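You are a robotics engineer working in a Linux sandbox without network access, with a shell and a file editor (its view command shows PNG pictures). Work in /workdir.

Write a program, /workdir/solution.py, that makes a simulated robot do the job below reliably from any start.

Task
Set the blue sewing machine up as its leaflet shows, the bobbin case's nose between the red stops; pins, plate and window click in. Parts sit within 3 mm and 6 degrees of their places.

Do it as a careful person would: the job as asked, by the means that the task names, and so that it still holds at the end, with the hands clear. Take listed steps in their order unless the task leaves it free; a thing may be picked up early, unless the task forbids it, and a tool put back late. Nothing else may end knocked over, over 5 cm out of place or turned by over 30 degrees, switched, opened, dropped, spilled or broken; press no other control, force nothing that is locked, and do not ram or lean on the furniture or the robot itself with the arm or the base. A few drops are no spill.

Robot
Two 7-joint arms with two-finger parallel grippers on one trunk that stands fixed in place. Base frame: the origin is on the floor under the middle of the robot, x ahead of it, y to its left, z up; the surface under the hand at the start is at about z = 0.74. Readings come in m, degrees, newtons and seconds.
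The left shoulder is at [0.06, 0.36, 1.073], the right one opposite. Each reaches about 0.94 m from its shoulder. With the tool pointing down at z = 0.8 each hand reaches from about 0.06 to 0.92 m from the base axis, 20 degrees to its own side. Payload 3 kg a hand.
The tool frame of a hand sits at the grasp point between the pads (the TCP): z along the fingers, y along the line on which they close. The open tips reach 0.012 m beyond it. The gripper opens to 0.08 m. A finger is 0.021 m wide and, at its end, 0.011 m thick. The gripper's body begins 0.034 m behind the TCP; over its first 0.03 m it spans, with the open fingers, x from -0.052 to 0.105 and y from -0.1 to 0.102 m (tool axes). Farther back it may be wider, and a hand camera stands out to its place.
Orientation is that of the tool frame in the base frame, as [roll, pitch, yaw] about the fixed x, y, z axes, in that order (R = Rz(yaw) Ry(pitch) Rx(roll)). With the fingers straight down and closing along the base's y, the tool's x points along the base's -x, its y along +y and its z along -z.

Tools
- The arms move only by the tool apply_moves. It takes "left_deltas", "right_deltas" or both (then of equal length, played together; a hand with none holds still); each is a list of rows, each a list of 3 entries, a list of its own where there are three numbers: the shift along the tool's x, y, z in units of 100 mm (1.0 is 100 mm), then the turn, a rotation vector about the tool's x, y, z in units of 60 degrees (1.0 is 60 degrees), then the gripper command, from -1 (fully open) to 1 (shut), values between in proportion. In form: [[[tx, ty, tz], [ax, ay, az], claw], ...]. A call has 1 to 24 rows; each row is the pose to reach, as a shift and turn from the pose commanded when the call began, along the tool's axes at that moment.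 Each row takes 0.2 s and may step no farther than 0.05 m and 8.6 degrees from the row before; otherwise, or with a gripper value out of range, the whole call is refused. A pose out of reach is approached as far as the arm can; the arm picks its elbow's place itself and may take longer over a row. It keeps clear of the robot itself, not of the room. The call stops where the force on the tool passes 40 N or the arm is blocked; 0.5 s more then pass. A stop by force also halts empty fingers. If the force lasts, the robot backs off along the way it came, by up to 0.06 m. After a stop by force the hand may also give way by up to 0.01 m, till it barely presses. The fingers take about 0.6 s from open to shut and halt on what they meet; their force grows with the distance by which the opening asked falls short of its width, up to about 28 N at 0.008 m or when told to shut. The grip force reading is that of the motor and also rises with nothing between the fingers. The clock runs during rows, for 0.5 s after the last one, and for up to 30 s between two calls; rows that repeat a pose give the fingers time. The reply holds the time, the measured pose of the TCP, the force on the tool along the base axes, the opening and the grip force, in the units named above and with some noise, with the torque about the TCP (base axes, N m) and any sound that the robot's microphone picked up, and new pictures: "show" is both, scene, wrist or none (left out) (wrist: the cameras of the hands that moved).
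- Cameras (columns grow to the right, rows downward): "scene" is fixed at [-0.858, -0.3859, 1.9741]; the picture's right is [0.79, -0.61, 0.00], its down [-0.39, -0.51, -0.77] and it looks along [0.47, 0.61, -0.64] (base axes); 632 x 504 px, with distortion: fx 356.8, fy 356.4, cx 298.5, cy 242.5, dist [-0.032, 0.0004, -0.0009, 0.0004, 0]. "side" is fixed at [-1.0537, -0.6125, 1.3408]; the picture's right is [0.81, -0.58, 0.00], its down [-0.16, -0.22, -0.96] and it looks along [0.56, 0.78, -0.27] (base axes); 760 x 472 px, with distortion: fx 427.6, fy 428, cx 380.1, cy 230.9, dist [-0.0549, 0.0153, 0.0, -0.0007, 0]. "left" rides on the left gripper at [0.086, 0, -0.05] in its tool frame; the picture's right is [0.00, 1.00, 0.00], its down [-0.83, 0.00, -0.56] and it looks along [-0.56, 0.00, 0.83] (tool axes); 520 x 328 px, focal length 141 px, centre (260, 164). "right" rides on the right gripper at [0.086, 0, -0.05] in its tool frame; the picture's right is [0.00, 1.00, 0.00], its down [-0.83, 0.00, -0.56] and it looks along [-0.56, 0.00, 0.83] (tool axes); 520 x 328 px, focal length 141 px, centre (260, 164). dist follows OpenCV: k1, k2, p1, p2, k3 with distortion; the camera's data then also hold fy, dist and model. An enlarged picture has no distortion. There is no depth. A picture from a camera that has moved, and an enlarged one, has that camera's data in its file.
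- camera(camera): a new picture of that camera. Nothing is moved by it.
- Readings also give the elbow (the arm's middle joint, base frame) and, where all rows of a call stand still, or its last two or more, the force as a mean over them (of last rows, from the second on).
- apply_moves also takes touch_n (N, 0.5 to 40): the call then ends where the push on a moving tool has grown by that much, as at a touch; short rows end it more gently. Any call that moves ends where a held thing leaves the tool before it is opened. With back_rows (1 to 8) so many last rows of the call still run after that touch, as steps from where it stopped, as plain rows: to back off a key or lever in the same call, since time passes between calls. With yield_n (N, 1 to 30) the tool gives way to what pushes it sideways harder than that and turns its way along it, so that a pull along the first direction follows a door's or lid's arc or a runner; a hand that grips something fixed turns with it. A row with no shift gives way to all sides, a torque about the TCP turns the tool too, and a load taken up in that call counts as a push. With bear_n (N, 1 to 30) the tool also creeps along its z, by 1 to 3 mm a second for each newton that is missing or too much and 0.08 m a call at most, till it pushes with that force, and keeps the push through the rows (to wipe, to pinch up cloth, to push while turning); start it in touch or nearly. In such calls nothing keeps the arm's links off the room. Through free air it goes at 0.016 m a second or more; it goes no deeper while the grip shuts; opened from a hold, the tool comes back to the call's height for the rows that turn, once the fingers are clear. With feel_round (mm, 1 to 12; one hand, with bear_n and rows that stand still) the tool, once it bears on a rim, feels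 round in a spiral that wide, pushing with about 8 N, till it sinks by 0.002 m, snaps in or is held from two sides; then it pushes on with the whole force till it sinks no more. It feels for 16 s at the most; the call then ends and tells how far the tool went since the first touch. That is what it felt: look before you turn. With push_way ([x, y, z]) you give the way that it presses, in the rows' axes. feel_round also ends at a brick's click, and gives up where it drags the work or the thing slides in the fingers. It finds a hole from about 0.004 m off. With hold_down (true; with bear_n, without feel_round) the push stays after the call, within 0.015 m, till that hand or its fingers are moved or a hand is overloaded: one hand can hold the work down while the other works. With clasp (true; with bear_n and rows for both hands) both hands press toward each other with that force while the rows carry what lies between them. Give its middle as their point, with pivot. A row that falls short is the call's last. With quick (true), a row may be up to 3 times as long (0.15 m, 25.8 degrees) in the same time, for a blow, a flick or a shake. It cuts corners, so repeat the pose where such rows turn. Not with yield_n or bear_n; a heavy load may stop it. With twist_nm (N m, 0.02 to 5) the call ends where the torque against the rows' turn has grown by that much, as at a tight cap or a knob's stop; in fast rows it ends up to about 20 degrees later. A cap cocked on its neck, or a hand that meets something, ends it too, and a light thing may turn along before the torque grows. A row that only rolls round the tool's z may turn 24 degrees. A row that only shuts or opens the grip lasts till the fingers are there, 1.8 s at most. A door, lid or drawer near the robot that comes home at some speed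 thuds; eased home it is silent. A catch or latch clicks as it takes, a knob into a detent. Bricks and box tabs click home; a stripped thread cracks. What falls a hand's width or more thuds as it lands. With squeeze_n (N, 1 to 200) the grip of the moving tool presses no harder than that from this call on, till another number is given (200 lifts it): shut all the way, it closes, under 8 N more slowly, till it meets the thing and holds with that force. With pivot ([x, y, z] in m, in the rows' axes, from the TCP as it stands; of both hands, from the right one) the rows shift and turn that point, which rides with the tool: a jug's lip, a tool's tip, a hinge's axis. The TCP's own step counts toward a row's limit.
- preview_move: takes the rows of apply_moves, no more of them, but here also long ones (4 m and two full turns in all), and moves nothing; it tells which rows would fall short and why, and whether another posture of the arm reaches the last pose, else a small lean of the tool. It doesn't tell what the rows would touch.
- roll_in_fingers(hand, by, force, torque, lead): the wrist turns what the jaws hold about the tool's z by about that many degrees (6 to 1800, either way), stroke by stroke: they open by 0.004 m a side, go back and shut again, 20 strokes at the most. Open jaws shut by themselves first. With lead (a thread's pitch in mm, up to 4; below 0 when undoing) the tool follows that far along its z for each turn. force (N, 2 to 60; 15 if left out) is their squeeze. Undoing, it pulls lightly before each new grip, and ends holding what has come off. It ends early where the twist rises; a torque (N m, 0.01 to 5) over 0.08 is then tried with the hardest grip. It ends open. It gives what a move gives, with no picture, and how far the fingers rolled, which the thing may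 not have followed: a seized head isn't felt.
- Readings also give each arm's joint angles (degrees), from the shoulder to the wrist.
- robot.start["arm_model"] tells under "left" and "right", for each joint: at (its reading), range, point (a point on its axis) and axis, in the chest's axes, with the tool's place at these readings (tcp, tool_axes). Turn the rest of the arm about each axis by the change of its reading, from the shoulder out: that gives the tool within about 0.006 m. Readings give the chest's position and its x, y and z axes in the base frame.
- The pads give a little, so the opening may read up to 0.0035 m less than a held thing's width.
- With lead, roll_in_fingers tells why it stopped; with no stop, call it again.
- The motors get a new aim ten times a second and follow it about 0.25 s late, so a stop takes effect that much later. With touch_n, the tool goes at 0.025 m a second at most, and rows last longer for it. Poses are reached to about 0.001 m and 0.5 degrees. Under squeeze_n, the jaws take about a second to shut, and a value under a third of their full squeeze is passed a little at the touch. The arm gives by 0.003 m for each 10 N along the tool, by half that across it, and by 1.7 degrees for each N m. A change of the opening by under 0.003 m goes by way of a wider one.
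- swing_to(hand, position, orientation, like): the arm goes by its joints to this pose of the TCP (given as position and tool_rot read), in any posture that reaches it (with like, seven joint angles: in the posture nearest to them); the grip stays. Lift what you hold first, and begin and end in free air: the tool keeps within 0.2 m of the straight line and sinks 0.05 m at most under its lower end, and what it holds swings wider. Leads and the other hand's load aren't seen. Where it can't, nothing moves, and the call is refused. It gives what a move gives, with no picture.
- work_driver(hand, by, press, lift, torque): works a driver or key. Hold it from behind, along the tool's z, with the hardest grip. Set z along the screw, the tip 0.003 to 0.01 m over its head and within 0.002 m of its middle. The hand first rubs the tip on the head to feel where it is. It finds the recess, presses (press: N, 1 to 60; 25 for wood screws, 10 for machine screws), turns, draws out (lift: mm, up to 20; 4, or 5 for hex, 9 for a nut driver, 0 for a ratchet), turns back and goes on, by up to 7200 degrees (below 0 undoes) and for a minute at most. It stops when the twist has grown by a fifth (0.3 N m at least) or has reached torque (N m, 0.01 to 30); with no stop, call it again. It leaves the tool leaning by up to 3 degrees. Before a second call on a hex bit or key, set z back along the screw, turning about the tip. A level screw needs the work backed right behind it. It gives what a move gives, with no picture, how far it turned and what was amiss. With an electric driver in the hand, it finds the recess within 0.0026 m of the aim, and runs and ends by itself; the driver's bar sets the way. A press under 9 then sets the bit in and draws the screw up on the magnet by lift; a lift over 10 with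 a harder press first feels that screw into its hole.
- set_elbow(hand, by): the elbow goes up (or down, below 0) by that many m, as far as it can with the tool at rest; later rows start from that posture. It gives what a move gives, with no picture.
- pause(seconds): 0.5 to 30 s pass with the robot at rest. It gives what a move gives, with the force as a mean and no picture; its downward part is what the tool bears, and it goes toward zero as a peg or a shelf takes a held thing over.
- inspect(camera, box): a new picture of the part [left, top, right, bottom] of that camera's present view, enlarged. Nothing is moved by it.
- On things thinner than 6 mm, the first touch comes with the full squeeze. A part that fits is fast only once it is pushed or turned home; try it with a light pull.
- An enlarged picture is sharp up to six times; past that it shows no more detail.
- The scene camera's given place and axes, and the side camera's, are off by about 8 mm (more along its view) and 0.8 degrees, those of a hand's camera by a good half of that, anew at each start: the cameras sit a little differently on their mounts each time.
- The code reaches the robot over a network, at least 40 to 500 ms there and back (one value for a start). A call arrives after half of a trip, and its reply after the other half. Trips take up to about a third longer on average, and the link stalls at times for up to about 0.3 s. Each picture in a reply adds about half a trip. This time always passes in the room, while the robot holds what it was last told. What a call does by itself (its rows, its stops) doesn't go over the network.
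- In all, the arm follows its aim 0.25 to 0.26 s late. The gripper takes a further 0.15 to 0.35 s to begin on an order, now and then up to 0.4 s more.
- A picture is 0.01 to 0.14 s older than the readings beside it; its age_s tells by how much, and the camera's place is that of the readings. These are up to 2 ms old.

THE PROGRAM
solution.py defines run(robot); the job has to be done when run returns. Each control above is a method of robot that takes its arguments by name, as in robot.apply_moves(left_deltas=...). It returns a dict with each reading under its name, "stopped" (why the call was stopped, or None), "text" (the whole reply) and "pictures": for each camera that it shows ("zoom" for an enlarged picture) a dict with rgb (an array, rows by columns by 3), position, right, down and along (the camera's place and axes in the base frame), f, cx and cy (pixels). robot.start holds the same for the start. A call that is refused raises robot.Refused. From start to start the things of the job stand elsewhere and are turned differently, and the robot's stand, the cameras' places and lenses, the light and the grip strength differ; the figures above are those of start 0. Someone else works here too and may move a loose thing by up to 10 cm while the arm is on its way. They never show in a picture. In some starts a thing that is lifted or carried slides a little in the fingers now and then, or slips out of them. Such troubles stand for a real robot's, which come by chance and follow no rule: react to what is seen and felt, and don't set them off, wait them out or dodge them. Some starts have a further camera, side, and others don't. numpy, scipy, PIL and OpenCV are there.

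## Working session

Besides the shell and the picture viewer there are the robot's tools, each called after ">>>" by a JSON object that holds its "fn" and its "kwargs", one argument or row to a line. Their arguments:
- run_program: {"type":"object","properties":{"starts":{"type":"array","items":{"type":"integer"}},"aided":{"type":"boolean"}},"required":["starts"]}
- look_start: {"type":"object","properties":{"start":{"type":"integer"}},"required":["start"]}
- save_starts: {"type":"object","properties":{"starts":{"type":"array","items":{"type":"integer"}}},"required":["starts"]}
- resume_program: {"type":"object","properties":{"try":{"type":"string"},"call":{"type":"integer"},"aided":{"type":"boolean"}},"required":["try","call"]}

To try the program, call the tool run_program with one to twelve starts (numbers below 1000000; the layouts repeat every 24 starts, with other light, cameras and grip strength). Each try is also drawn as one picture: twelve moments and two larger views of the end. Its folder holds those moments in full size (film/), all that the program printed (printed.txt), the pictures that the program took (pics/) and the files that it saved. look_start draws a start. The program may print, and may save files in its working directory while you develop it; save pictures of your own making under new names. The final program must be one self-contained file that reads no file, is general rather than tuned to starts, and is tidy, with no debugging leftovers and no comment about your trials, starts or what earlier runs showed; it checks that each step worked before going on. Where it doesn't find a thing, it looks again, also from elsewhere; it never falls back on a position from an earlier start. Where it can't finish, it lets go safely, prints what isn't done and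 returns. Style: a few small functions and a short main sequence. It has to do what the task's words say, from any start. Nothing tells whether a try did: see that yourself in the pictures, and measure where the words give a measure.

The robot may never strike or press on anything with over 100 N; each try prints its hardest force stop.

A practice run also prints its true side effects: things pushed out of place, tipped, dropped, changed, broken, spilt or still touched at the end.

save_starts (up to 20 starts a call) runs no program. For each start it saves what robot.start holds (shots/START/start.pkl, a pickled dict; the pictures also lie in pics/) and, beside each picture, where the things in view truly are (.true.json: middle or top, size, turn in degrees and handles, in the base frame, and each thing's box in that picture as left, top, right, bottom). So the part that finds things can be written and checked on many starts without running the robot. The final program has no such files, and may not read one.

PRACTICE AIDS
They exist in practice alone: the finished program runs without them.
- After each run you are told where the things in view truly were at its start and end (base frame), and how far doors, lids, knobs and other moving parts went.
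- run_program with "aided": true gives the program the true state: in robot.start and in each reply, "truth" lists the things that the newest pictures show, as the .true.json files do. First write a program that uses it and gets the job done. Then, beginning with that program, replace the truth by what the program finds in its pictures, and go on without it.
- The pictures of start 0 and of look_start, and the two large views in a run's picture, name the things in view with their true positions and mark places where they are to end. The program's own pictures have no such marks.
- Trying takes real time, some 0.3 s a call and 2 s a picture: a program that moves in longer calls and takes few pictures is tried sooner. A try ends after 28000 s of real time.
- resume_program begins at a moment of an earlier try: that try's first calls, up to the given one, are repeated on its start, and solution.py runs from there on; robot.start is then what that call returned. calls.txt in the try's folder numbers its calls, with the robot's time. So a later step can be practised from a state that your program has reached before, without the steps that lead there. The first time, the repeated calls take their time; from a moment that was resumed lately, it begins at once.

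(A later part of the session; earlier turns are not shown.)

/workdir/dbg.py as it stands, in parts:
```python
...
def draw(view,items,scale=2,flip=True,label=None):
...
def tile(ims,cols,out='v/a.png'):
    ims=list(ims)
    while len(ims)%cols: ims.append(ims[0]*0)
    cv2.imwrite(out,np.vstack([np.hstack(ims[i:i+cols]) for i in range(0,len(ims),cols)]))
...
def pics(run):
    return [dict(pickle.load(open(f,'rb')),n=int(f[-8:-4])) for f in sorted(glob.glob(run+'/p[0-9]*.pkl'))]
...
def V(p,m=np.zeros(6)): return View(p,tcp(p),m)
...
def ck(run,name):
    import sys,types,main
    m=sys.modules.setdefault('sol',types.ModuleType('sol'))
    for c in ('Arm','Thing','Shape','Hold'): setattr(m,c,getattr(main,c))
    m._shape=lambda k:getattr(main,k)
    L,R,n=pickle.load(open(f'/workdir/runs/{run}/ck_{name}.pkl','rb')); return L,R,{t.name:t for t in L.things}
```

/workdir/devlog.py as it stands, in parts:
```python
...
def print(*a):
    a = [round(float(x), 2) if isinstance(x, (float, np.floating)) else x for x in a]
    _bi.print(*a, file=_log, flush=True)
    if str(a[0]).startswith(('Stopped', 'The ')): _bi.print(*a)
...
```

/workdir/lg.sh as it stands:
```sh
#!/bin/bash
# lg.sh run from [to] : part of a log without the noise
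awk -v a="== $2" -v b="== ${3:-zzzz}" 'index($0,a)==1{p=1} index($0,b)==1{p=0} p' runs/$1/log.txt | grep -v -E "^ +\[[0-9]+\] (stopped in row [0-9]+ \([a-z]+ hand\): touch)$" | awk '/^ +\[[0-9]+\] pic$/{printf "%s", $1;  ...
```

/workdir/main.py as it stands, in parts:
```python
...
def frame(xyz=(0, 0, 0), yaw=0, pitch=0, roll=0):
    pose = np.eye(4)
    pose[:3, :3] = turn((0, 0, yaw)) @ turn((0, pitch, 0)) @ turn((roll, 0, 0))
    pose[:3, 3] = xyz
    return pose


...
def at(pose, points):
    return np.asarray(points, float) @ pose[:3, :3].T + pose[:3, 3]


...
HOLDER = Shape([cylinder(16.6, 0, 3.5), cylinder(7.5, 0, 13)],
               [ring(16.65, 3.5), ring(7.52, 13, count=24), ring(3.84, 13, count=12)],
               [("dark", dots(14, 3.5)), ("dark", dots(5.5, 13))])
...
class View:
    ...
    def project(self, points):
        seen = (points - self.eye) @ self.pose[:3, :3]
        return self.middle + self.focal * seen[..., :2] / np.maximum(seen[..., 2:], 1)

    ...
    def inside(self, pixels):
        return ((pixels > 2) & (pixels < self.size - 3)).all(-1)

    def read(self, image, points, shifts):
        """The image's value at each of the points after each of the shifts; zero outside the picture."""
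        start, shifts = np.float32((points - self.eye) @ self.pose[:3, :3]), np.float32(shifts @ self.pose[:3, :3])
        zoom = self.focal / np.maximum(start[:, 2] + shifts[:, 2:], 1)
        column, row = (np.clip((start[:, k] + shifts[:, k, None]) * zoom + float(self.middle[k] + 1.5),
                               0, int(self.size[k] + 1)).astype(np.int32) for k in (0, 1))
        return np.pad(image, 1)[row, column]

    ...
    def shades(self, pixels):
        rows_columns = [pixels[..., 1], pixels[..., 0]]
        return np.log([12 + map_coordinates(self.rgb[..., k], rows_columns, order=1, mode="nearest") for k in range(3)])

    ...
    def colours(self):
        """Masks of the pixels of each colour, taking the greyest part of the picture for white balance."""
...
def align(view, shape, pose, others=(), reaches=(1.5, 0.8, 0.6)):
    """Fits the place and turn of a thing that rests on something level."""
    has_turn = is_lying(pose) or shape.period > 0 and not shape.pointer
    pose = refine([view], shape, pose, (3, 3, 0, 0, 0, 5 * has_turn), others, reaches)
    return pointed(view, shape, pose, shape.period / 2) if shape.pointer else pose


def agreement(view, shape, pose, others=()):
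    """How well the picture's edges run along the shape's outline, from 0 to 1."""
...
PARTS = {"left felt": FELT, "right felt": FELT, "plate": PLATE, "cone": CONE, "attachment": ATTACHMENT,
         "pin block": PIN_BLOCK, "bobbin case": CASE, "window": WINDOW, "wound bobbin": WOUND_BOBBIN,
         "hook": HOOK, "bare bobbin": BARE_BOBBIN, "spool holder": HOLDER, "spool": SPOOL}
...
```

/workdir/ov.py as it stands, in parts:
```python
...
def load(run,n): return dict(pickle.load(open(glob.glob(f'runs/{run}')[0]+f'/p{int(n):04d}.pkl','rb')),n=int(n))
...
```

View /workdir/v/a.png

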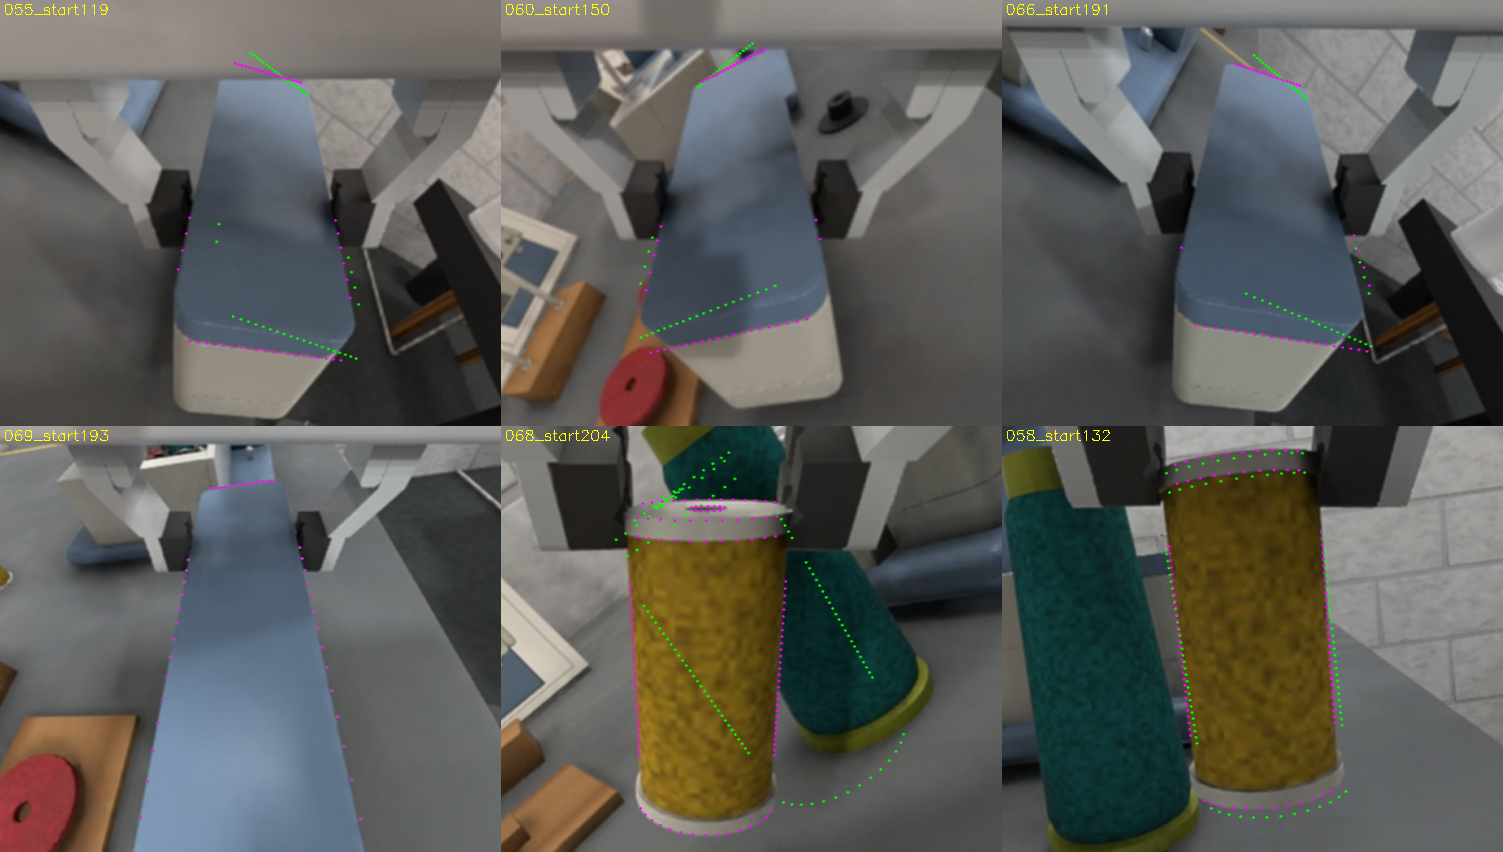

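>>> {"fn": "run_program", "kwargs": {
  "starts": [217,233,215,198,205,200,228,213]
}}

```text
start 217: the program ran to its end; ended at 1451 s after 795 calls; force stops 0; side effects: none; picture: runs/070_start217/film.png
truly, at the start (base frame, m): rotary hook middle [0.535, -0.05, 0.746], turned -23.0 degrees; bobbin case middle [0.6, 0.031, 0.746], turned -67.0 degrees; wound bobbin middle [0.553, 0.161, 0.746], turned -88.0 degrees; bare bobbin middle [0.573, 0.209, 0.746], turned -14.0 degrees; flat-bed attachment middle [0.787, 0.21, 0.766], turned -87.0 degrees; spool felt middle [0.693, 0.119, 0.755], turned -91.0 degrees; spool felt middle [0.692, 0.049, 0.755], turned -91.0 degrees; sewing cone middle [0.554, 0.288, 0.788], turned 160.0 degrees; thread spool middle [0.831, -0.129, 0.768], turned 31.0 degrees; spool holder middle [0.52, 0.104, 0.746], turned 60.0 degrees; hook plate middle [0.696, 0.254, 0.755], turned -91.0 degrees; bobbin window middle [0.694, 0.174, 0.758], turned -91.0 degrees; spool pin middle [0.772, 0.046, 0.793], turned -87.0 degrees; spool pin middle [0.775, -0.009, 0.793], turned -87.0 degrees; blue sewing machine stitch dial middle [0.665, -0.412, 0.875], turned to 0.0 degrees (shut 0.0, open 240.0); blue sewing machine middle [0.658, -0.3, 0.869], turned -90.0 degrees
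truly, at the end (base frame, m): rotary hook middle [0.639, -0.195, 0.793], turned -33.0 degrees; bobbin case middle [0.644, -0.196, 0.797], turned -90.0 degrees; wound bobbin middle [0.639, -0.196, 0.8], turned -111.0 degrees; bare bobbin middle [0.697, -0.428, 0.989], turned 76.0 degrees; flat-bed attachment middle [0.585, -0.225, 0.786], turned -90.0 degrees; spool felt middle [0.71, -0.361, 0.982], turned 91.0 degrees; spool felt middle [0.709, -0.28, 0.982], turned -135.0 degrees; sewing cone middle [0.711, -0.28, 1.032], turned 24.0 degrees; thread spool middle [0.71, -0.361, 1.012], turned 175.0 degrees; spool holder middle [0.71, -0.361, 1.046], turned -93.0 degrees; hook plate middle [0.64, -0.195, 0.81], turned -90.0 degrees; bobbin window middle [0.64, -0.195, 0.815], turned -90.0 degrees; spool pin middle [0.71, -0.36, 1.01], turned 60.0 degrees; spool pin middle [0.71, -0.28, 1.01], turned 60.0 degrees; blue sewing machine handwheel middle [0.708, -0.474, 0.925], turned to -0.0 degrees (shut 0.0, open 360.0); blue sewing machine stitch dial middle [0.665, -0.412, 0.875], turned to 0.0 degrees (shut 0.0, open 240.0)
truly, parts that move: blue sewing machine stitch dial turns from 0 (shut) to 240 (open) degrees: 0 at the start, 0 to 0 on the way, 0 at the end; blue sewing machine handwheel turns from 0 (shut) to 360 (open) degrees: 0 at the start, 0 to 0 on the way, -0 at the end

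start 233: the program ran to its end; ended at 1120 s after 533 calls; force stops 0; side effects: none; picture: runs/070_start233/film.png
truly, at the start (base frame, m): rotary hook middle [0.614, 0.229, 0.746], turned 5.0 degrees; bobbin case middle [0.667, -0.046, 0.746], turned 177.0 degrees; wound bobbin middle [0.626, 0.028, 0.746], turned 180.0 degrees; bare bobbin middle [0.582, 0.1, 0.746], turned -61.0 degrees; flat-bed attachment middle [0.821, 0.215, 0.766], turned -71.0 degrees; spool felt middle [0.705, 0.114, 0.755], turned -95.0 degrees; spool felt middle [0.699, 0.044, 0.755], turned -95.0 degrees; sewing cone middle [0.596, 0.311, 0.788], turned 68.0 degrees; thread spool middle [0.807, -0.13, 0.768], turned 154.0 degrees; spool holder middle [0.576, 0.0, 0.746], turned -43.0 degrees; hook plate middle [0.717, 0.249, 0.755], turned -95.0 degrees; bobbin window middle [0.71, 0.169, 0.758], turned -95.0 degrees; spool pin middle [0.795, 0.03, 0.793], turned -90.0 degrees; spool pin middle [0.795, -0.025, 0.793], turned -90.0 degrees; blue sewing machine stitch dial middle [0.665, -0.412, 0.875], turned to 0.0 degrees (shut 0.0, open 240.0); blue sewing machine handwheel middle [0.708, -0.474, 0.925], turned to 0.0 degrees (shut 0.0, open 360.0)
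truly, at the end (base frame, m): rotary hook middle [0.639, -0.195, 0.793], turned -38.0 degrees; bobbin case middle [0.644, -0.195, 0.797], turned -93.0 degrees; wound bobbin middle [0.638, -0.194, 0.8], turned 179.0 degrees; bare bobbin middle [0.697, -0.428, 0.989], turned 73.0 degrees; flat-bed attachment middle [0.585, -0.226, 0.786], turned -91.0 degrees; spool felt middle [0.71, -0.36, 0.982], turned 85.0 degrees; spool felt middle [0.71, -0.28, 0.982], turned -125.0 degrees; sewing cone middle [0.711, -0.28, 1.032], turned 68.0 degrees; thread spool middle [0.71, -0.36, 1.012], turned -56.0 degrees; spool holder middle [0.71, -0.36, 1.046], turned 137.0 degrees; hook plate middle [0.64, -0.195, 0.81], turned -90.0 degrees; bobbin window middle [0.64, -0.195, 0.815], turned -89.0 degrees; spool pin middle [0.71, -0.36, 1.009], turned 61.0 degrees; spool pin middle [0.71, -0.28, 1.009], turned 135.0 degrees; blue sewing machine handwheel middle [0.708, -0.474, 0.925], turned to 0.0 degrees (shut 0.0, open 360.0); blue sewing machine stitch dial middle [0.665, -0.412, 0.875], turned to 0.0 degrees (shut 0.0, open 240.0)
truly, parts that move: blue sewing machine stitch dial turns from 0 (shut) to 240 (open) degrees: 0 at the start, 0 to 0 on the way, 0 at the end; blue sewing machine handwheel turns from 0 (shut) to 360 (open) degrees: 0 at the start, 0 to 0 on the way, 0 at the end

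start 215: the program ran to its end; ended at 1097 s after 516 calls; force stops 0; side effects: none; picture: runs/070_start215/film.png
truly, at the start (base frame, m): rotary hook middle [0.627, 0.26, 0.746], turned 48.0 degrees; bobbin case middle [0.63, 0.019, 0.746], turned -77.0 degrees; wound bobbin middle [0.612, 0.194, 0.746], turned -73.0 degrees; bare bobbin middle [0.661, 0.197, 0.746], turned -102.0 degrees; flat-bed attachment middle [0.904, 0.323, 0.766], turned -115.0 degrees; spool felt middle [0.783, 0.211, 0.755], turned -83.0 degrees; spool felt middle [0.791, 0.141, 0.755], turned -83.0 degrees; sewing cone middle [0.612, 0.408, 0.788], turned 168.0 degrees; thread spool middle [0.662, 0.149, 0.768], turned 79.0 degrees; spool holder middle [0.718, 0.022, 0.746], turned -125.0 degrees; hook plate middle [0.766, 0.345, 0.755], turned -83.0 degrees; bobbin window middle [0.776, 0.266, 0.758], turned -83.0 degrees; spool pin middle [0.905, 0.123, 0.793], turned -118.0 degrees; spool pin middle [0.88, 0.074, 0.793], turned -118.0 degrees; blue sewing machine stitch dial middle [0.765, -0.312, 0.875], turned to 0.0 degrees (shut 0.0, open 240.0); blue sewing machine middle [0.758, -0.2, 0.869], turned -90.0 degrees
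truly, at the end (base frame, m): rotary hook middle [0.74, -0.095, 0.793], turned 168.0 degrees; bobbin case middle [0.745, -0.095, 0.797], turned -90.0 degrees; wound bobbin middle [0.739, -0.095, 0.8], turned -67.0 degrees; bare bobbin middle [0.797, -0.328, 0.989], turned -3.0 degrees; flat-bed attachment middle [0.685, -0.126, 0.786], turned 90.0 degrees; spool felt middle [0.81, -0.18, 0.982], turned 178.0 degrees; spool felt middle [0.81, -0.26, 0.982], turned -128.0 degrees; sewing cone middle [0.811, -0.179, 1.032], turned -147.0 degrees; thread spool middle [0.81, -0.26, 1.012], turned 94.0 degrees; spool holder middle [0.81, -0.26, 1.046], turned -80.0 degrees; hook plate middle [0.74, -0.095, 0.81], turned -90.0 degrees; bobbin window middle [0.74, -0.095, 0.815], turned -89.0 degrees; spool pin middle [0.81, -0.18, 1.009], turned 60.0 degrees; spool pin middle [0.81, -0.26, 1.009], turned 58.0 degrees; blue sewing machine handwheel middle [0.808, -0.374, 0.925], turned to -0.0 degrees (shut 0.0, open 360.0); blue sewing machine stitch dial middle [0.765, -0.312, 0.875], turned to 0.0 degrees (shut 0.0, open 240.0)
truly, parts that move: blue sewing machine stitch dial turns from 0 (shut) to 240 (open) degrees: 0 at the start, 0 to 0 on the way, 0 at the end; blue sewing machine handwheel turns from 0 (shut) to 360 (open) degrees: 0 at the start, 0 to 0 on the way, -0 at the end

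start 198: the program ran to its end; ended at 1229 s after 679 calls; force stops 0; side effects: none; picture: runs/070_start198/film.png
truly, at the start (base frame, m): rotary hook middle [0.678, 0.138, 0.746], turned 24.0 degrees; bobbin case middle [0.648, 0.215, 0.746], turned -49.0 degrees; wound bobbin middle [0.623, 0.148, 0.746], turned -103.0 degrees; bare bobbin middle [0.605, 0.349, 0.746], turned -150.0 degrees; flat-bed attachment middle [0.905, 0.338, 0.766], turned -73.0 degrees; spool felt middle [0.778, 0.231, 0.755], turned -98.0 degrees; spool felt middle [0.768, 0.161, 0.755], turned -98.0 degrees; sewing cone middle [0.666, 0.432, 0.788], turned 137.0 degrees; thread spool middle [0.697, 0.058, 0.768], turned 110.0 degrees; spool holder middle [0.638, 0.053, 0.746], turned 178.0 degrees; hook plate middle [0.798, 0.364, 0.755], turned -98.0 degrees; bobbin window middle [0.786, 0.285, 0.758], turned -98.0 degrees; spool pin middle [0.894, 0.191, 0.793], turned -100.0 degrees; spool pin middle [0.884, 0.137, 0.793], turned -100.0 degrees; blue sewing machine stitch dial middle [0.765, -0.262, 0.875], turned to 0.0 degrees (shut 0.0, open 240.0); blue sewing machine middle [0.758, -0.15, 0.869], turned -90.0 degrees
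truly, at the end (base frame, m): rotary hook middle [0.74, -0.045, 0.793], turned 85.0 degrees; bobbin case middle [0.746, -0.045, 0.797], turned -90.0 degrees; wound bobbin middle [0.74, -0.045, 0.8], turned -114.0 degrees; bare bobbin middle [0.797, -0.278, 0.989], turned -90.0 degrees; flat-bed attachment middle [0.685, -0.075, 0.786], turned -90.0 degrees; spool felt middle [0.81, -0.13, 0.982], turned 170.0 degrees; spool felt middle [0.81, -0.21, 0.982], turned -173.0 degrees; sewing cone middle [0.81, -0.131, 1.032], turned 145.0 degrees; thread spool middle [0.81, -0.21, 1.012], turned 138.0 degrees; spool holder middle [0.811, -0.21, 1.046], turned -121.0 degrees; hook plate middle [0.74, -0.045, 0.81], turned -90.0 degrees; bobbin window middle [0.74, -0.045, 0.815], turned -90.0 degrees; spool pin middle [0.81, -0.21, 1.01], turned 90.0 degrees; spool pin middle [0.81, -0.13, 1.009], turned 106.0 degrees; blue sewing machine handwheel middle [0.808, -0.324, 0.925], turned to -0.0 degrees (shut 0.0, open 360.0); blue sewing machine stitch dial middle [0.765, -0.262, 0.875], turned to 0.0 degrees (shut 0.0, open 240.0)
truly, parts that move: blue sewing machine stitch dial turns from 0 (shut) to 240 (open) degrees: 0 at the start, 0 to 0 on the way, 0 at the end; blue sewing machine handwheel turns from 0 (shut) to 360 (open) degrees: 0 at the start, 0 to 0 on the way, -0 at the end

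start 205: the program ran to its end; ended at 149 s after 103 calls; force stops 0; side effects: none; picture: runs/070_start205/film.png
truly, at the start (base frame, m): rotary hook middle [0.59, -0.017, 0.746], turned -153.0 degrees; bobbin case middle [0.557, 0.095, 0.746], turned 12.0 degrees; wound bobbin middle [0.614, 0.2, 0.746], turned -70.0 degrees; bare bobbin middle [0.582, 0.289, 0.746], turned -177.0 degrees; flat-bed attachment middle [0.803, 0.251, 0.766], turned -88.0 degrees; spool felt middle [0.691, 0.08, 0.755], turned -96.0 degrees; spool felt middle [0.684, 0.011, 0.755], turned -96.0 degrees; sewing cone middle [0.516, 0.221, 0.788], turned -39.0 degrees; thread spool middle [0.526, -0.025, 0.768], turned -88.0 degrees; spool holder middle [0.498, 0.132, 0.746], turned -63.0 degrees; hook plate middle [0.704, 0.215, 0.755], turned -96.0 degrees; bobbin window middle [0.696, 0.135, 0.758], turned -96.0 degrees; spool pin middle [0.8, 0.047, 0.793], turned -86.0 degrees; spool pin middle [0.804, -0.008, 0.793], turned -86.0 degrees; blue sewing machine stitch dial middle [0.665, -0.362, 0.875], turned to 0.0 degrees (shut 0.0, open 240.0); blue sewing machine handwheel middle [0.708, -0.424, 0.925], turned to 0.0 degrees (shut 0.0, open 360.0)
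truly, at the end (base frame, m): rotary hook middle [0.59, -0.017, 0.746], turned -153.0 degrees; bobbin case middle [0.557, 0.095, 0.746], turned 12.0 degrees; wound bobbin middle [0.614, 0.2, 0.746], turned -70.0 degrees; bare bobbin middle [0.582, 0.289, 0.746], turned -177.0 degrees; flat-bed attachment middle [0.803, 0.251, 0.766], turned -88.0 degrees; spool felt middle [0.691, 0.08, 0.755], turned -96.0 degrees; spool felt middle [0.684, 0.011, 0.755], turned -96.0 degrees; sewing cone middle [0.516, 0.221, 0.788], turned -39.0 degrees; thread spool middle [0.526, -0.025, 0.768], turned -88.0 degrees; spool holder middle [0.498, 0.132, 0.746], turned -63.0 degrees; hook plate middle [0.704, 0.215, 0.755], turned -96.0 degrees; bobbin window middle [0.696, 0.135, 0.758], turned -96.0 degrees; spool pin middle [0.8, 0.047, 0.793], turned -86.0 degrees; spool pin middle [0.804, -0.008, 0.793], turned -86.0 degrees; blue sewing machine handwheel middle [0.708, -0.424, 0.925], turned to 0.0 degrees (shut 0.0, open 360.0); blue sewing machine stitch dial middle [0.665, -0.362, 0.875], turned to 0.0 degrees (shut 0.0, open 240.0)
truly, parts that move: blue sewing machine stitch dial turns from 0 (shut) to 240 (open) degrees: 0 at the start, 0 to 0 on the way, 0 at the end; blue sewing machine handwheel turns from 0 (shut) to 360 (open) degrees: 0 at the start, 0 to 0 on the way, 0 at the end
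Stopped: the spool holder was not found. Not fitted: hook, bobbin case, wound bobbin, plate, window, attachment, right pin, left pin, left felt, right felt, spool, cone, bare bobbin, spool holder.

start 200: the program ran to its end; ended at 991 s after 532 calls; force stops 0; side effects: none; picture: runs/070_start200/film.png
truly, at the start (base frame, m): rotary hook middle [0.573, 0.082, 0.746], turned -89.0 degrees; bobbin case middle [0.636, 0.161, 0.746], turned -41.0 degrees; wound bobbin middle [0.581, 0.16, 0.746], turned -74.0 degrees; bare bobbin middle [0.634, 0.288, 0.746], turned -54.0 degrees; flat-bed attachment middle [0.814, 0.394, 0.766], turned 84.0 degrees; spool felt middle [0.712, 0.23, 0.755], turned -90.0 degrees; spool felt middle [0.712, 0.16, 0.755], turned -90.0 degrees; sewing cone middle [0.533, 0.275, 0.788], turned 151.0 degrees; thread spool middle [0.634, 0.101, 0.768], turned 110.0 degrees; spool holder middle [0.517, -0.007, 0.746], turned -5.0 degrees; hook plate middle [0.713, 0.365, 0.755], turned -90.0 degrees; bobbin window middle [0.713, 0.285, 0.758], turned -90.0 degrees; spool pin middle [0.815, 0.204, 0.793], turned -99.0 degrees; spool pin middle [0.806, 0.15, 0.793], turned -99.0 degrees; blue sewing machine handwheel middle [0.708, -0.324, 0.925], turned to 0.0 degrees (shut 0.0, open 360.0); blue sewing machine stitch dial middle [0.665, -0.262, 0.875], turned to 0.0 degrees (shut 0.0, open 240.0)
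truly, at the end (base frame, m): rotary hook middle [0.64, -0.045, 0.793], turned -90.0 degrees; bobbin case middle [0.645, -0.045, 0.797], turned -90.0 degrees; wound bobbin middle [0.639, -0.045, 0.8], turned -6.0 degrees; bare bobbin middle [0.697, -0.278, 0.989], turned -22.0 degrees; flat-bed attachment middle [0.585, -0.075, 0.786], turned 90.0 degrees; spool felt middle [0.71, -0.131, 0.982], turned -75.0 degrees; spool felt middle [0.71, -0.21, 0.982], turned 121.0 degrees; sewing cone middle [0.71, -0.13, 1.032], turned 91.0 degrees; thread spool middle [0.71, -0.21, 1.012], turned 156.0 degrees; spool holder middle [0.711, -0.21, 1.046], turned 161.0 degrees; hook plate middle [0.64, -0.045, 0.81], turned -90.0 degrees; bobbin window middle [0.64, -0.045, 0.815], turned 89.0 degrees; spool pin middle [0.71, -0.21, 1.009], turned 134.0 degrees; spool pin middle [0.71, -0.13, 1.009], turned 150.0 degrees; blue sewing machine handwheel middle [0.708, -0.324, 0.925], turned to 0.0 degrees (shut 0.0, open 360.0); blue sewing machine stitch dial middle [0.665, -0.262, 0.875], turned to 0.0 degrees (shut 0.0, open 240.0)
truly, parts that move: blue sewing machine handwheel turns from 0 (shut) to 360 (open) degrees: 0 at the start, 0 to 0 on the way, 0 at the end; blue sewing machine stitch dial turns from 0 (shut) to 240 (open) degrees: 0 at the start, 0 to 0 on the way, 0 at the end

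start 228: the program ran to its end; ended at 1401 s after 641 calls; force stops 0; side effects: none; picture: runs/070_start228/film.png
truly, at the start (base frame, m): rotary hook middle [0.615, 0.059, 0.746], turned 81.0 degrees; bobbin case middle [0.76, 0.032, 0.746], turned -90.0 degrees; wound bobbin middle [0.645, 0.207, 0.746], turned -124.0 degrees; bare bobbin middle [0.622, 0.288, 0.746], turned -91.0 degrees; flat-bed attachment middle [0.854, 0.296, 0.766], turned 108.0 degrees; spool felt middle [0.745, 0.184, 0.755], turned -91.0 degrees; spool felt middle [0.744, 0.114, 0.755], turned -91.0 degrees; sewing cone middle [0.637, 0.406, 0.788], turned 50.0 degrees; thread spool middle [0.857, -0.095, 0.768], turned 92.0 degrees; spool holder middle [0.58, 0.147, 0.746], turned 147.0 degrees; hook plate middle [0.746, 0.319, 0.755], turned -91.0 degrees; bobbin window middle [0.745, 0.239, 0.758], turned -91.0 degrees; spool pin middle [0.862, 0.144, 0.793], turned -101.0 degrees; spool pin middle [0.852, 0.09, 0.793], turned -101.0 degrees; blue sewing machine stitch dial middle [0.715, -0.312, 0.875], turned to 0.0 degrees (shut 0.0, open 240.0); blue sewing machine handwheel middle [0.758, -0.374, 0.925], turned to 0.0 degrees (shut 0.0, open 360.0)
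truly, at the end (base frame, m): rotary hook middle [0.69, -0.094, 0.793], turned 84.0 degrees; bobbin case middle [0.696, -0.094, 0.797], turned -92.0 degrees; wound bobbin middle [0.692, -0.094, 0.8], turned -114.0 degrees; bare bobbin middle [0.747, -0.328, 0.989], turned -46.0 degrees; flat-bed attachment middle [0.635, -0.125, 0.786], turned 90.0 degrees; spool felt middle [0.759, -0.18, 0.982], turned 119.0 degrees; spool felt middle [0.76, -0.26, 0.982], turned 118.0 degrees; sewing cone middle [0.759, -0.181, 1.032], turned 83.0 degrees; thread spool middle [0.76, -0.26, 1.012], turned -154.0 degrees; spool holder middle [0.76, -0.26, 1.046], turned -62.0 degrees; hook plate middle [0.69, -0.095, 0.81], turned -90.0 degrees; bobbin window middle [0.69, -0.095, 0.815], turned -91.0 degrees; spool pin middle [0.76, -0.26, 1.01], turned 111.0 degrees; spool pin middle [0.76, -0.18, 1.01], turned 121.0 degrees; blue sewing machine handwheel middle [0.758, -0.374, 0.925], turned to -0.0 degrees (shut 0.0, open 360.0); blue sewing machine stitch dial middle [0.715, -0.312, 0.875], turned to 0.0 degrees (shut 0.0, open 240.0)
truly, parts that move: blue sewing machine stitch dial turns from 0 (shut) to 240 (open) degrees: 0 at the start, 0 to 0 on the way, 0 at the end; blue sewing machine handwheel turns from 0 (shut) to 360 (open) degrees: 0 at the start, 0 to 0 on the way, -0 at the end

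start 213: the program ran to its end; ended at 979 s after 482 calls; force stops 0; side effects: none; picture: runs/070_start213/film.png
truly, at the start (base frame, m): rotary hook middle [0.593, 0.292, 0.746], turned -119.0 degrees; bobbin case middle [0.581, 0.004, 0.746], turned -73.0 degrees; wound bobbin middle [0.55, 0.12, 0.746], turned -57.0 degrees; bare bobbin middle [0.596, 0.222, 0.746], turned 150.0 degrees; flat-bed attachment middle [0.787, 0.179, 0.766], turned -87.0 degrees; spool felt middle [0.684, 0.103, 0.755], turned -94.0 degrees; spool felt middle [0.68, 0.033, 0.755], turned -94.0 degrees; sewing cone middle [0.574, -0.073, 0.788], turned -121.0 degrees; thread spool middle [0.795, 0.051, 0.768], turned -42.0 degrees; spool holder middle [0.602, 0.067, 0.746], turned 73.0 degrees; hook plate middle [0.692, 0.237, 0.755], turned -94.0 degrees; bobbin window middle [0.687, 0.158, 0.758], turned -94.0 degrees; spool pin middle [0.808, -0.072, 0.793], turned -68.0 degrees; spool pin middle [0.829, -0.123, 0.793], turned -68.0 degrees; blue sewing machine stitch dial middle [0.665, -0.412, 0.875], turned to 0.0 degrees (shut 0.0, open 240.0); blue sewing machine handwheel middle [0.708, -0.474, 0.925], turned to 0.0 degrees (shut 0.0, open 360.0)
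truly, at the end (base frame, m): rotary hook middle [0.639, -0.195, 0.793], turned -149.0 degrees; bobbin case middle [0.645, -0.196, 0.797], turned -89.0 degrees; wound bobbin middle [0.639, -0.195, 0.8], turned -69.0 degrees; bare bobbin middle [0.697, -0.428, 0.989], turned -130.0 degrees; flat-bed attachment middle [0.585, -0.225, 0.786], turned -90.0 degrees; spool felt middle [0.709, -0.28, 0.982], turned 162.0 degrees; spool felt middle [0.71, -0.36, 0.982], turned -64.0 degrees; sewing cone middle [0.709, -0.279, 1.032], turned -91.0 degrees; thread spool middle [0.71, -0.36, 1.012], turned 32.0 degrees; spool holder middle [0.71, -0.361, 1.046], turned -121.0 degrees; hook plate middle [0.64, -0.195, 0.81], turned -90.0 degrees; bobbin window middle [0.64, -0.195, 0.815], turned -91.0 degrees; spool pin middle [0.71, -0.36, 1.01], turned 150.0 degrees; spool pin middle [0.709, -0.28, 1.01], turned 151.0 degrees; blue sewing machine handwheel middle [0.708, -0.474, 0.925], turned to -0.0 degrees (shut 0.0, open 360.0); blue sewing machine stitch dial middle [0.665, -0.412, 0.875], turned to 0.0 degrees (shut 0.0, open 240.0)
truly, parts that move: blue sewing machine stitch dial turns from 0 (shut) to 240 (open) degrees: 0 at the start, 0 to 0 on the way, 0 at the end; blue sewing machine handwheel turns from 0 (shut) to 360 (open) degrees: 0 at the start, 0 to 0 on the way, -0 at the end
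```

```bash
cd /workdir; ./sm.sh 070 | grep -E "^--|!!" | cut -c1-330; grep -v pic$ runs/070_start205/log.txt | sed -n '9,70p' | grep -vE "felt|plate|cone|attachment|window|block" | cut -c1-130 | tail -32; grep -h leaflet runs/070*/log.txt | cut -c1-45
```

```text
-- 070_start198
bbin case  85 m(-0.1,0,0;-0.5;0.94) !!the fingers met something above the bobbin case. s6.] 0.64[-118. 366. 6.] m(0.3,0.1,0;0;0.78) m(-0.6,-0.7,0;-0;0.93) !!the fingers met something above the bobbin case. s6.] 0.52[-109. 361. 6.] m(0.5,-0.1,0;-0;0.83) scase 0.86[-92. 361. 6.] m(0.6,-0.6,0;-0;0.83) m(-0.3,0.2,0;0.5;0.95) !!the f
left felt 426 m(0.6,0.4,0;0;0.92) h(0.5>0.8;0.2,-0.6,0.3) PUT m(0.2,0.8,0;0;0.99) !!the fingers met something above the left felt. sfelt 0.97[-110. 291. 2.] m(0.4,-0.2,0;0;0.98) m(-0.2,-0.1,0;-0;0.99) h(0.8>0.8;-0.6,-0.1,-0.1) L(-0.6,-0.1,33.6) m(0.3,-0.1,0;-0;0.89) 
spool     527 m(-2.4,-0.4,0;0;0.05) !!the spool is not where it should be. sspool 0.95[-79. 236. 28.] m(0.7,0.1,0;0;0.95) m(-0.4,-0.1,0;-0;0.99) h(0.9>0.9;0,0,0) L(0.8,0.6,0.5) m(0.3,0.7,0;-0;0.85) 
-- 070_start200
ight felt 362 m(0.5,1,0;0;0.92) h(0.9>0.9;0,0,0) PUT m(0.3,0.1,0;-0;0.99) !!the fingers missed the right felt. s2.] 0.42[-105. 309. 2.] m(0,1,0;0;0.98) m(-0.1,-0.2,0;-0;0.99) h(0.8>0.8;0,0,0) L(0.7,-0.4,33.4) m(0.7,-0.2,0;0;0.92) 
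-- 070_start205
-- 070_start213
-- 070_start215
-- 070_start217
bbin case  87 m(0.3,-0.5,0;0.5;0.89) h(0.3>0.3;0,0,0) L(-0.4,-1.1,11) L(0.4,1.9,1.7) P(1.6) P(0) m(0.3,1.5,0;33.5;0.7) !!the bobbin case does not sit right. m(-0.1,1.8,0;34;0.84) m(0.7,-0.4,0;-0.5;0.75) h(0.5>0.5;0,0,0) PUT m(0.5,0.3,0;7.5;0.93) h(0.3>0.3;0,0,0) L(0.3,-0.3,3.3) P(1.7) P(1.7) P(-0.1) m(-0.8,1.5,0;34;0.66) !!the b
-- 070_start228
spool     498 m(0.4,-0.4,0;0;0.97) h(0.1>0.7;2.6,14,2.7) PUT m(-0,0.1,0;0;0.99) !!the fingers missed the spool. s28.] 0.48[-21. 254. 14.]L m(-0.7,0.6,0;0;0.92) m(-0.1,-0.1,0;-0;0.93) h(0.8>0.9;-0.4,0.4,-0.4) L(0.1,0.3,0.2) m(-0.1,0.3,0;0;0.83) 
-- 070_start233
left 7 [  0.82   0.62 -11.4    0.27   0.01   0.57] [690.46  80.46 753.  ] -4.46
  leaflet 0.97[207. 342.   5.]4.6 0.97[207. 342.   5.]4.6 0.77[204. 377.   5.]4.6
spot bobbin case 0.81[-98. 341.   6.] 0.80[-99. 341.   6.] 0.63[-94. 339.   6.]
spot wound bobbin 0.63[-42. 451.   6.]
spot hook 0.92[-67. 233.   6.] 0.68[-66. 238.   6.] 0.68[-73. 234.   6.]
spot bare bobbin 0.70[-159.  382.    6.] 0.64[-75. 539.   6.] 0.61[-43. 450.   6.]
spot spool holder 0.69[-96. 338.   6.] 0.59[-99. 345.   6.] 0.47[-101.  341.    6.]
spot spool 0.96[-131.  227.   28.] 0.67[-79. 236.  28.] 0.48[-74. 234.  28.]
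spot spool 0.96[-131.  227.   28.] 0.67[-79. 236.  28.] 0.48[-74. 234.  28.]
spot hook 0.92[-67. 233.   6.] 0.68[-66. 238.   6.] 0.68[-73. 234.   6.]
spot bobbin case 0.81[-98. 341.   6.] 0.80[-99. 341.   6.] 0.63[-94. 339.   6.]
spot spool holder
spot spool holder 0.67[195. 214.   6.] 0.66[196. 205.   6.] 0.53[195. 220.   6.]
  measure spool holder [10.46 -8.39  0.  ] 0.0 0.04
  measure spool holder [9.08 0.61 0.  ] 0.0 0.04
  measure spool holder [-0.58  8.77  0.  ] 0.0 0.27
  swing right 1 [26.3, -9.5, -32.3, 117.6, -5.0, 70.5, -4.1]
spot spool holder 0.67[195. 214.   6.] 0.66[196. 205.   6.] 0.53[195. 220.   6.]
spot spool holder 0.67[195. 214.   6.] 0.66[196. 205.   6.] 0.53[195. 220.   6.]
== end: call 103, clock 149, cpu 31
  leaflet 0.91[212. 333.   5.]-1.4 0.91[212. 
  leaflet 0.91[209. 384.   5.]0.2 0.91[209. 3
  leaflet 0.97[207. 342.   5.]4.6 0.97[207. 3
  leaflet 0.61[230. 400.   5.]-0.0 0.56[230. 
  leaflet 0.72[225. 401.   5.]-1.5 0.72[225. 
  leaflet 1.11[190. 417.   5.]3.7 1.11[190. 4
  leaflet 0.90[232. 400.   5.]-0.1 0.90[232. 
  leaflet 0.57[228. 400.   5.]-0.3 0.52[229. 
  leaflet 1.03[229. 399.   5.]-0.1 1.03[229. 
```

```bash
cd /workdir && cat > t111.py <<'E'
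from ov import *
L,R,T=ck('070_start205','end'); M=T['machine'].pose
pose=frame((498,132,740)); ims=[]
for p in pics('runs/070_start205'):
    if p['cam']!='left': continue
    v=V(p,L.mount); c=v.project(pose[:3,3])
    if not v.inside(c): continue
    print(p['n'],c.round(),[v.read(v.colours[n],at(pose,pts),np.zeros((1,3))).mean() for n,pts in HOLDER.colours],round(agreement(v,HOLDER,align(v,HOLDER,pose)),2))
    logs=np.log(v.rgb+6); s=logs[::4,::4].reshape(-1,3); grey=s[(np.ptp(s,axis=1)<.25)&(s[:,1]>3.7)]; w=np.median(grey,0)
    print('  white',w,[(v.shades(v.project(at(pose,pts)))[1]-w[1]).round(2) for n,pts in HOLDER.colours])
    ims.append(draw(v,[(HOLDER,pose)][:0],1,label=str(p['n'])))
tile(ims[:4],2)
E
python3 t111.py
```

```text
39 [96. 73.] [np.float64(0.0), np.float64(0.0)] 0.76
  white [4.32 4.35 4.37] [array([-0.18, -0.17, -0.19, -0.17, -0.15, -0.17, -0.2 , -0.2 ], dtype=float32), array([-0.11, -0.12, -0.11, -0.11, -0.11, -0.14, -0.13, -0.13], dtype=float32)]
```

View /workdir/v/a.png

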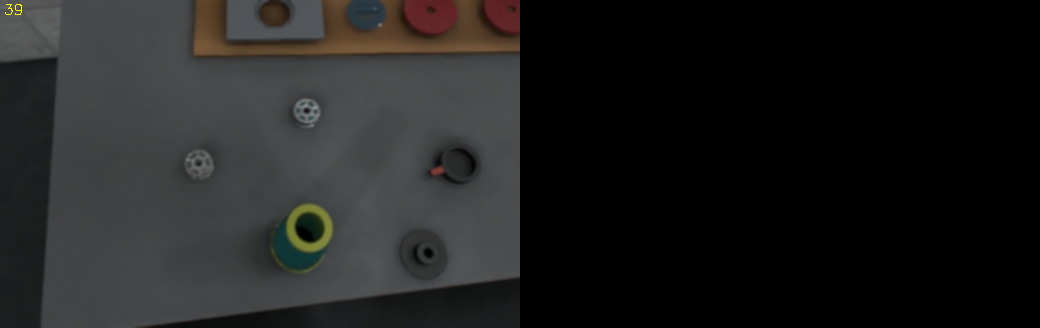

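```bash
cd /workdir && cat > t112.py <<'E'
from ov import *
import os
out={}
for d in sorted(glob.glob('runs/0[4-9]*_start*')):
    if not os.path.exists(d+'/ck_hook.pkl'): continue
    try: L,R,T=ck(d[5:],'hook')
    except Exception: continue
    ps=[p for p in (dict(pickle.load(open(f,'rb')),n=int(f[-8:-4])) for f in sorted(glob.glob(d+'/p[0-9]*.pkl'))[:16]) if p['cam']=='left'][:4]
    vs=[V(p,L.mount) for p in ps]
    for name,sh in PARTS.items():
        if name not in T or T[name].pose is None: continue
        pose=T[name].pose; best=None
        for v in vs:
            if not v.inside(v.project(at(pose,sh.points))).all(): continue
            if agreement(v,sh,pose)<.4: continue
            f=min(v.read(v.colours[n],at(pose,pts),np.zeros((1,3))).mean() for n,pts in sh.colours)
            logs=np.log(v.rgb+6); s=logs[::4,::4].reshape(-1,3); w=np.median(s[(np.ptp(s,axis=1)<.25)&(s[:,1]>3.7)],0)
            g=max(np.sort(v.read(logs[...,1],at(pose,pts),np.zeros((1,3)))[0])[2]-w[1] for n,pts in sh.colours[:1+(sh is HOLDER)])
            out.setdefault(name,[]).append((f,g,d[5:]))
for n,v in out.items():
    a=np.array([x[:2] for x in v]); print(f'{n:13s}',len(a),'share',np.sort(a[:,0])[:6].round(2),'g',np.percentile(a[:,1],[0,2,50,95,98,100]).round(2))
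E
python3 t112.py
```

```text
left felt     165 share [1. 1. 1. 1. 1. 1.] g [-0.87 -0.85 -0.56 -0.49 -0.48 -0.47]
right felt    137 share [1. 1. 1. 1. 1. 1.] g [-1.05 -0.88 -0.61 -0.51 -0.49 -0.47]
plate         97 share [1. 1. 1. 1. 1. 1.] g [-0.09  0.03  0.12  0.23  0.23  0.24]
cone          70 share [1. 1. 1. 1. 1. 1.] g [0.24 0.31 0.4  0.59 0.6  0.64]
attachment    70 share [1. 1. 1. 1. 1. 1.] g [-0.07  0.13  0.19  0.3   0.31  0.32]
pin block     75 share [0.88 0.88 0.94 0.94 0.94 0.94] g [-0.31 -0.09  0.02  0.08  0.09  0.11]
bobbin case   117 share [0.   0.   0.   0.   0.12 0.12] g [-0.97 -0.88 -0.77 -0.33 -0.28 -0.21]
window        134 share [0.75 0.75 0.75 0.75 0.88 0.88] g [-0.53 -0.27 -0.16 -0.06 -0.04 -0.03]
wound bobbin  97 share [0.12 0.18 0.18 0.18 0.24 0.24] g [-0.08  0.    0.41  0.94  0.98  1.  ]
hook          81 share [1. 1. 1. 1. 1. 1.] g [0.02 0.04 0.32 0.85 0.89 1.03]
bare bobbin   87 share [0.12 0.59 0.94 0.94 1.   1.  ] g [-0.63 -0.09  0.3   0.77  0.81  0.91]
spool holder  96 share [0. 0. 0. 0. 0. 0.] g [-1.01 -0.87 -0.52 -0.22 -0.2  -0.19]
spool         81 share [1. 1. 1. 1. 1. 1.] g [0.16 0.28 0.74 0.8  0.83 0.84]
```

```bash
cd /workdir && cat > t113.py <<'E'
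from ov import *
import os
out={}
for d in sorted(glob.glob('runs/0[4-9]*_start*')):
    if not os.path.exists(d+'/ck_hook.pkl'): continue
    try: L,R,T=ck(d[5:],'hook')
    except Exception: continue
    ps=[p for p in (dict(pickle.load(open(f,'rb')),n=int(f[-8:-4])) for f in sorted(glob.glob(d+'/p[0-9]*.pkl'))[:16]) if p['cam']=='left'][:4]
    for v in [V(p,L.mount) for p in ps]:
        logs=np.log(v.rgb+6); s=logs[::4,::4].reshape(-1,3); w=np.median(s[(np.ptp(s,axis=1)<.25)&(s[:,1]>3.7)],0); gr=logs[...,1]-logs[...,0]-w[1]+w[0]
        for name in ('wound bobbin','bare bobbin'):
            pose=T[name].pose; sh=PARTS[name]
            if v.inside(v.project(at(pose,sh.points))).all() and agreement(v,sh,pose)>.4:
                x=np.sort(v.read(gr,at(pose,sh.colours[1][1]),np.array([(a,b,0) for a in (-.75,0,.75) for b in (-.75,0,.75)])),1)[:,-3]
                out.setdefault(name,[]).append((x.min(),x.max()))
for n,v in out.items(): print(n,np.sort(np.array(v)[:,0])[:8],np.sort(np.array(v)[:,1])[-8:])
E
python3 t113.py; W=170 ./lg.sh 070_start217 "bobbin case" "wound bobbin" | grep -vE "spot|way|width"; W=170 ./lg.sh 070_start198 "bobbin case" "wound bobbin" | grep -vE "width" | cut -c1-120
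```

```text
wound bobbin [0.07 0.09 0.1  0.12 0.13 0.16 0.16 0.17] [0.85 0.85 0.86 0.87 0.88 0.89 0.9  0.96]
bare bobbin [-0.06 -0.03 -0.02 -0.02 -0.02 -0.02 -0.02 -0.02] [0.01 0.01 0.02 0.02 0.02 0.02 0.08 0.12]
== bobbin case: call 87, clock 119, cpu 29
[90]  measure bobbin case [ 0.35 -0.5   0.  ] 0.5 0.89
[99]  held 28.7 agree 0.28 0.3 shift 0 [0. 0. 0.] [  0.  -0. -21.]
  lowered [-0.37 -1.14 11.  ]
   [106] the left tool went since the first touch: [0.0008, 0.0029, -0.0001]
  lowered [0.43 1.86 1.7 ]
  pressed [ 0.25 -1.14  1.64] 0 [0.01 0.03 0.01]
  pressed [ 0.75 -1.04  0.04] 0 [-0.02 -0.02  0.02]
[123]  measure bobbin case [0.32 1.48 0.  ] 33.5 0.7
Trying again: the bobbin case does not sit right.
[128]  measure bobbin case [-0.06  1.77  0.  ] 34.0 0.84
[133]  measure bobbin case [ 0.73 -0.43  0.  ] -0.5 0.75
[144]  held 27.5 agree 0.52 0.52 shift 0 [0. 0. 0.] [ 0. -0.  9.]
  put down [0.39 1.   0.5 ]
[151]  measure bobbin case [0.46 0.27 0.  ] 7.5 0.93
[160]  held 28.9 agree 0.32 0.32 shift 0 [0. 0. 0.] [ -0.  -0. -16.]
  lowered [ 0.28 -0.26  3.3 ]
  pressed [ 0.45 -0.04  1.74] 0 [ 0.02 -0.02 -0.03]
  pressed [-0.05 -1.24  1.74] 0 [ 0.   -0.02 -0.01]
  pressed [ 0.15  0.46 -0.06] 0 [0.   0.06 0.01]
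[185]  measure bobbin case [-0.83  1.46  0.  ] 34.0 0.66
Trying again: the bobbin case does not sit right.
[190]  measure bobbin case [-1.23  1.65  0.  ] 34.5 0.81
[193]  measure bobbin case [-0.28 -0.32  0.  ] 0.0 0.79
   [200] stopped in row 2 (right hand): the held thing left the tool
Trying again: the bobbin case slipped out of the fingers.
[207]  measure bobbin case [-3.8  -0.18  0.  ] 45.5 0.53
[219]  measure bobbin case 9 9 9 9 0
[222]  measure bobbin case [ 8.96 -1.49 15.04] 14.0 0.28
[234]  measure bobbin case 9 9 9 9 0
[286]  measure bobbin case [  4.08  -4.67 -18.3 ] 7.5 0.22
[289]  measure bobbin case [-0.79 -4.61  0.  ] 1.0 0.14
[292]  measure bobbin case [-0.23 -0.87  0.  ] 3.0 0.2
[295]  measure bobbin case [1.34 3.3  0.  ] 2.0 0.29
  pressed [-0.05 -0.04 -0.06] 0 [-0.03 -0.01 -0.02]
[305]  measure bobbin case [0.88 0.08 0.  ] 55.5 0.67
Trying again: the bobbin case does not sit right.
[310]  measure bobbin case [ 0.8  -0.04  0.  ] 55.5 0.81
[315]  measure bobbin case [ 0.67 -0.03  0.  ] -1.0 0.8
[325]  held 27.7 agree 0.6 0.6 shift 0 [0. 0. 0.] [0. 0. 0.]
  put down [-1.02  0.36  0.4 ]
[332]  measure bobbin case [-0.64 -0.17  0.  ] 2.0 0.92
[341]  held 28.3 agree 0.43 0.41 shift 0 [0. 0. 0.] [ -0.    0.  -16.5]
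  lowered [ 0.59 -0.75  3.3 ]
  pressed [ 0.45 -0.64  1.64] 0 [ 0.04 -0.01  0.  ]
  pressed [-0.25  0.36  0.14] 0 [0.03 0.01 0.07]
[363]  measure bobbin case [-0.57 -0.37  0.  ] 2.0 0.68
== bobbin case: call 85, clock 124, cpu 28
  left way (0, 27, (0, 0, 0)) 12.0 (0, 27, (0, 0, 0)) 12
[89]  measure bobbin case [-0.07  0.01  0.  ] -0.5 0.94
Trying again: the fingers met something above the bobbin case.
  swing left 1 [42.3, -12.3, -46.2, 117.5, -9.5, 71.3, 0.3]
[98]spot bobbin case 0.92[-114.  362.    6.] 0.64[-118.  366.    6.]
[101]  measure bobbin case [0.27 0.09 0.  ] 0.0 0.78
  left way (0, 27, (0, 0, 0)) 12.0 (0, 27, (0, 0, 0)) 12
[104]  measure bobbin case [-0.61 -0.72  0.  ] -0.0 0.93
Trying again: the fingers met something above the bobbin case.
[112]spot bobbin case 0.90[-114.  362.    6.] 0.52[-109.  361.    6.]
[115]  measure bobbin case [ 0.54 -0.1   0.  ] -0.0 0.83
  drag left [25.  0.  0.] (60, 10, (0, 0, 0)) 12.0 12.0
[123]spot bobbin case 0.86[-92. 361.   6.]
[126]  measure bobbin case [ 0.56 -0.59  0.  ] -0.0 0.83
  left way (0, 27, (0, 0, 0)) 12.0 (0, 27, (0, 0, 0)) 12
[129]  measure bobbin case [-0.31  0.17  0.  ] 0.5 0.95
Trying again: the fingers met something above the bobbin case.
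  swing left 1 [27.5, -9.2, -33.2, 116.9, -5.4, 71.2, -3.5]
[138]spot bobbin case 0.91[-92. 361.   6.] 0.64[-93. 367.   6.]
[141]  measure bobbin case [0.57 0.24 0.  ] 0.0 0.82
  left way (0, 27, (0, 0, 0)) 12.0 (0, 27, (0, 0, 0)) 12
[144]  measure bobbin case [-0.23 -0.39  0.  ] 0.5 0.92
Trying again: the fingers met something above the bobbin case.
[152]spot bobbin case 0.88[-92. 361.   6.] 0.67[-94. 366.   6.]
[155]  measure bobbin case [0.45 0.01 0.  ] 0.0 0.89
  drag left [25.  0.  0.] (60, 10, (0, 0, 0)) 12.0 12.0
[163]spot bobbin case 0.88[-69. 361.   6.]
[166]  measure bobbin case [-0.08  0.37  0.  ] 0.0 0.82
  left way (0, 27, (0, 0, 0)) 12.0 (0, 27, (0, 0, 0)) 12
[169]  measure bobbin case [-0.11 -0.41  0.  ] 0.5 0.92
Trying again: the fingers met something above the bobbin case.
  swing left 1 [26.2, -9.6, -31.9, 117.3, -5.6, 71.1, -3.2]
[178]spot bobbin case 0.93[-70. 361.   6.] 0.69[-71. 366.   6.]
[181]  measure bobbin case [0.77 0.12 0.  ] -0.0 0.77
  left way (0, 27, (0, 0, 0)) 12.0 (0, 27, (0, 0, 0)) 12
[184]  measure bobbin case [-0.43 -0.15  0.  ] 0.5 0.92
Trying again: the fingers met something above the bobbin case.
[192]spot bobbin case 0.84[-69. 361.   6.]
[195]  measure bobbin case [ 0.14 -0.35  0.  ] 0.0 0.8
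  drag left [ 0. 25.  0.] (60, 10, (0, 0, 0)) 12.0 12.0
[203]spot bobbin case 0.92[-70. 385.   6.] 0.43[-71. 393.   6.]
[206]  measure bobbin case [0.58 0.16 0.  ] 0.0 0.84
  left way (0, 27, (0, 0, 0)) 7.0 (0, 27, (0, 0, 0)) 12
[209]  measure bobbin case [-0.17 -0.57  0.  ] 0.5 0.94
[218]  held 29.0 agree 0.5 0.51 shift 0 [0. 0. 0.] [-0.   0.   0.5]
  lowered [0.3  0.54 2.6 ]
  pressed [-0.41  0.33  0.04] 0 [-0.06 -0.01  0.02]
[231]  measure bobbin case [-0.63  0.61  0.  ] -0.5 0.7
```

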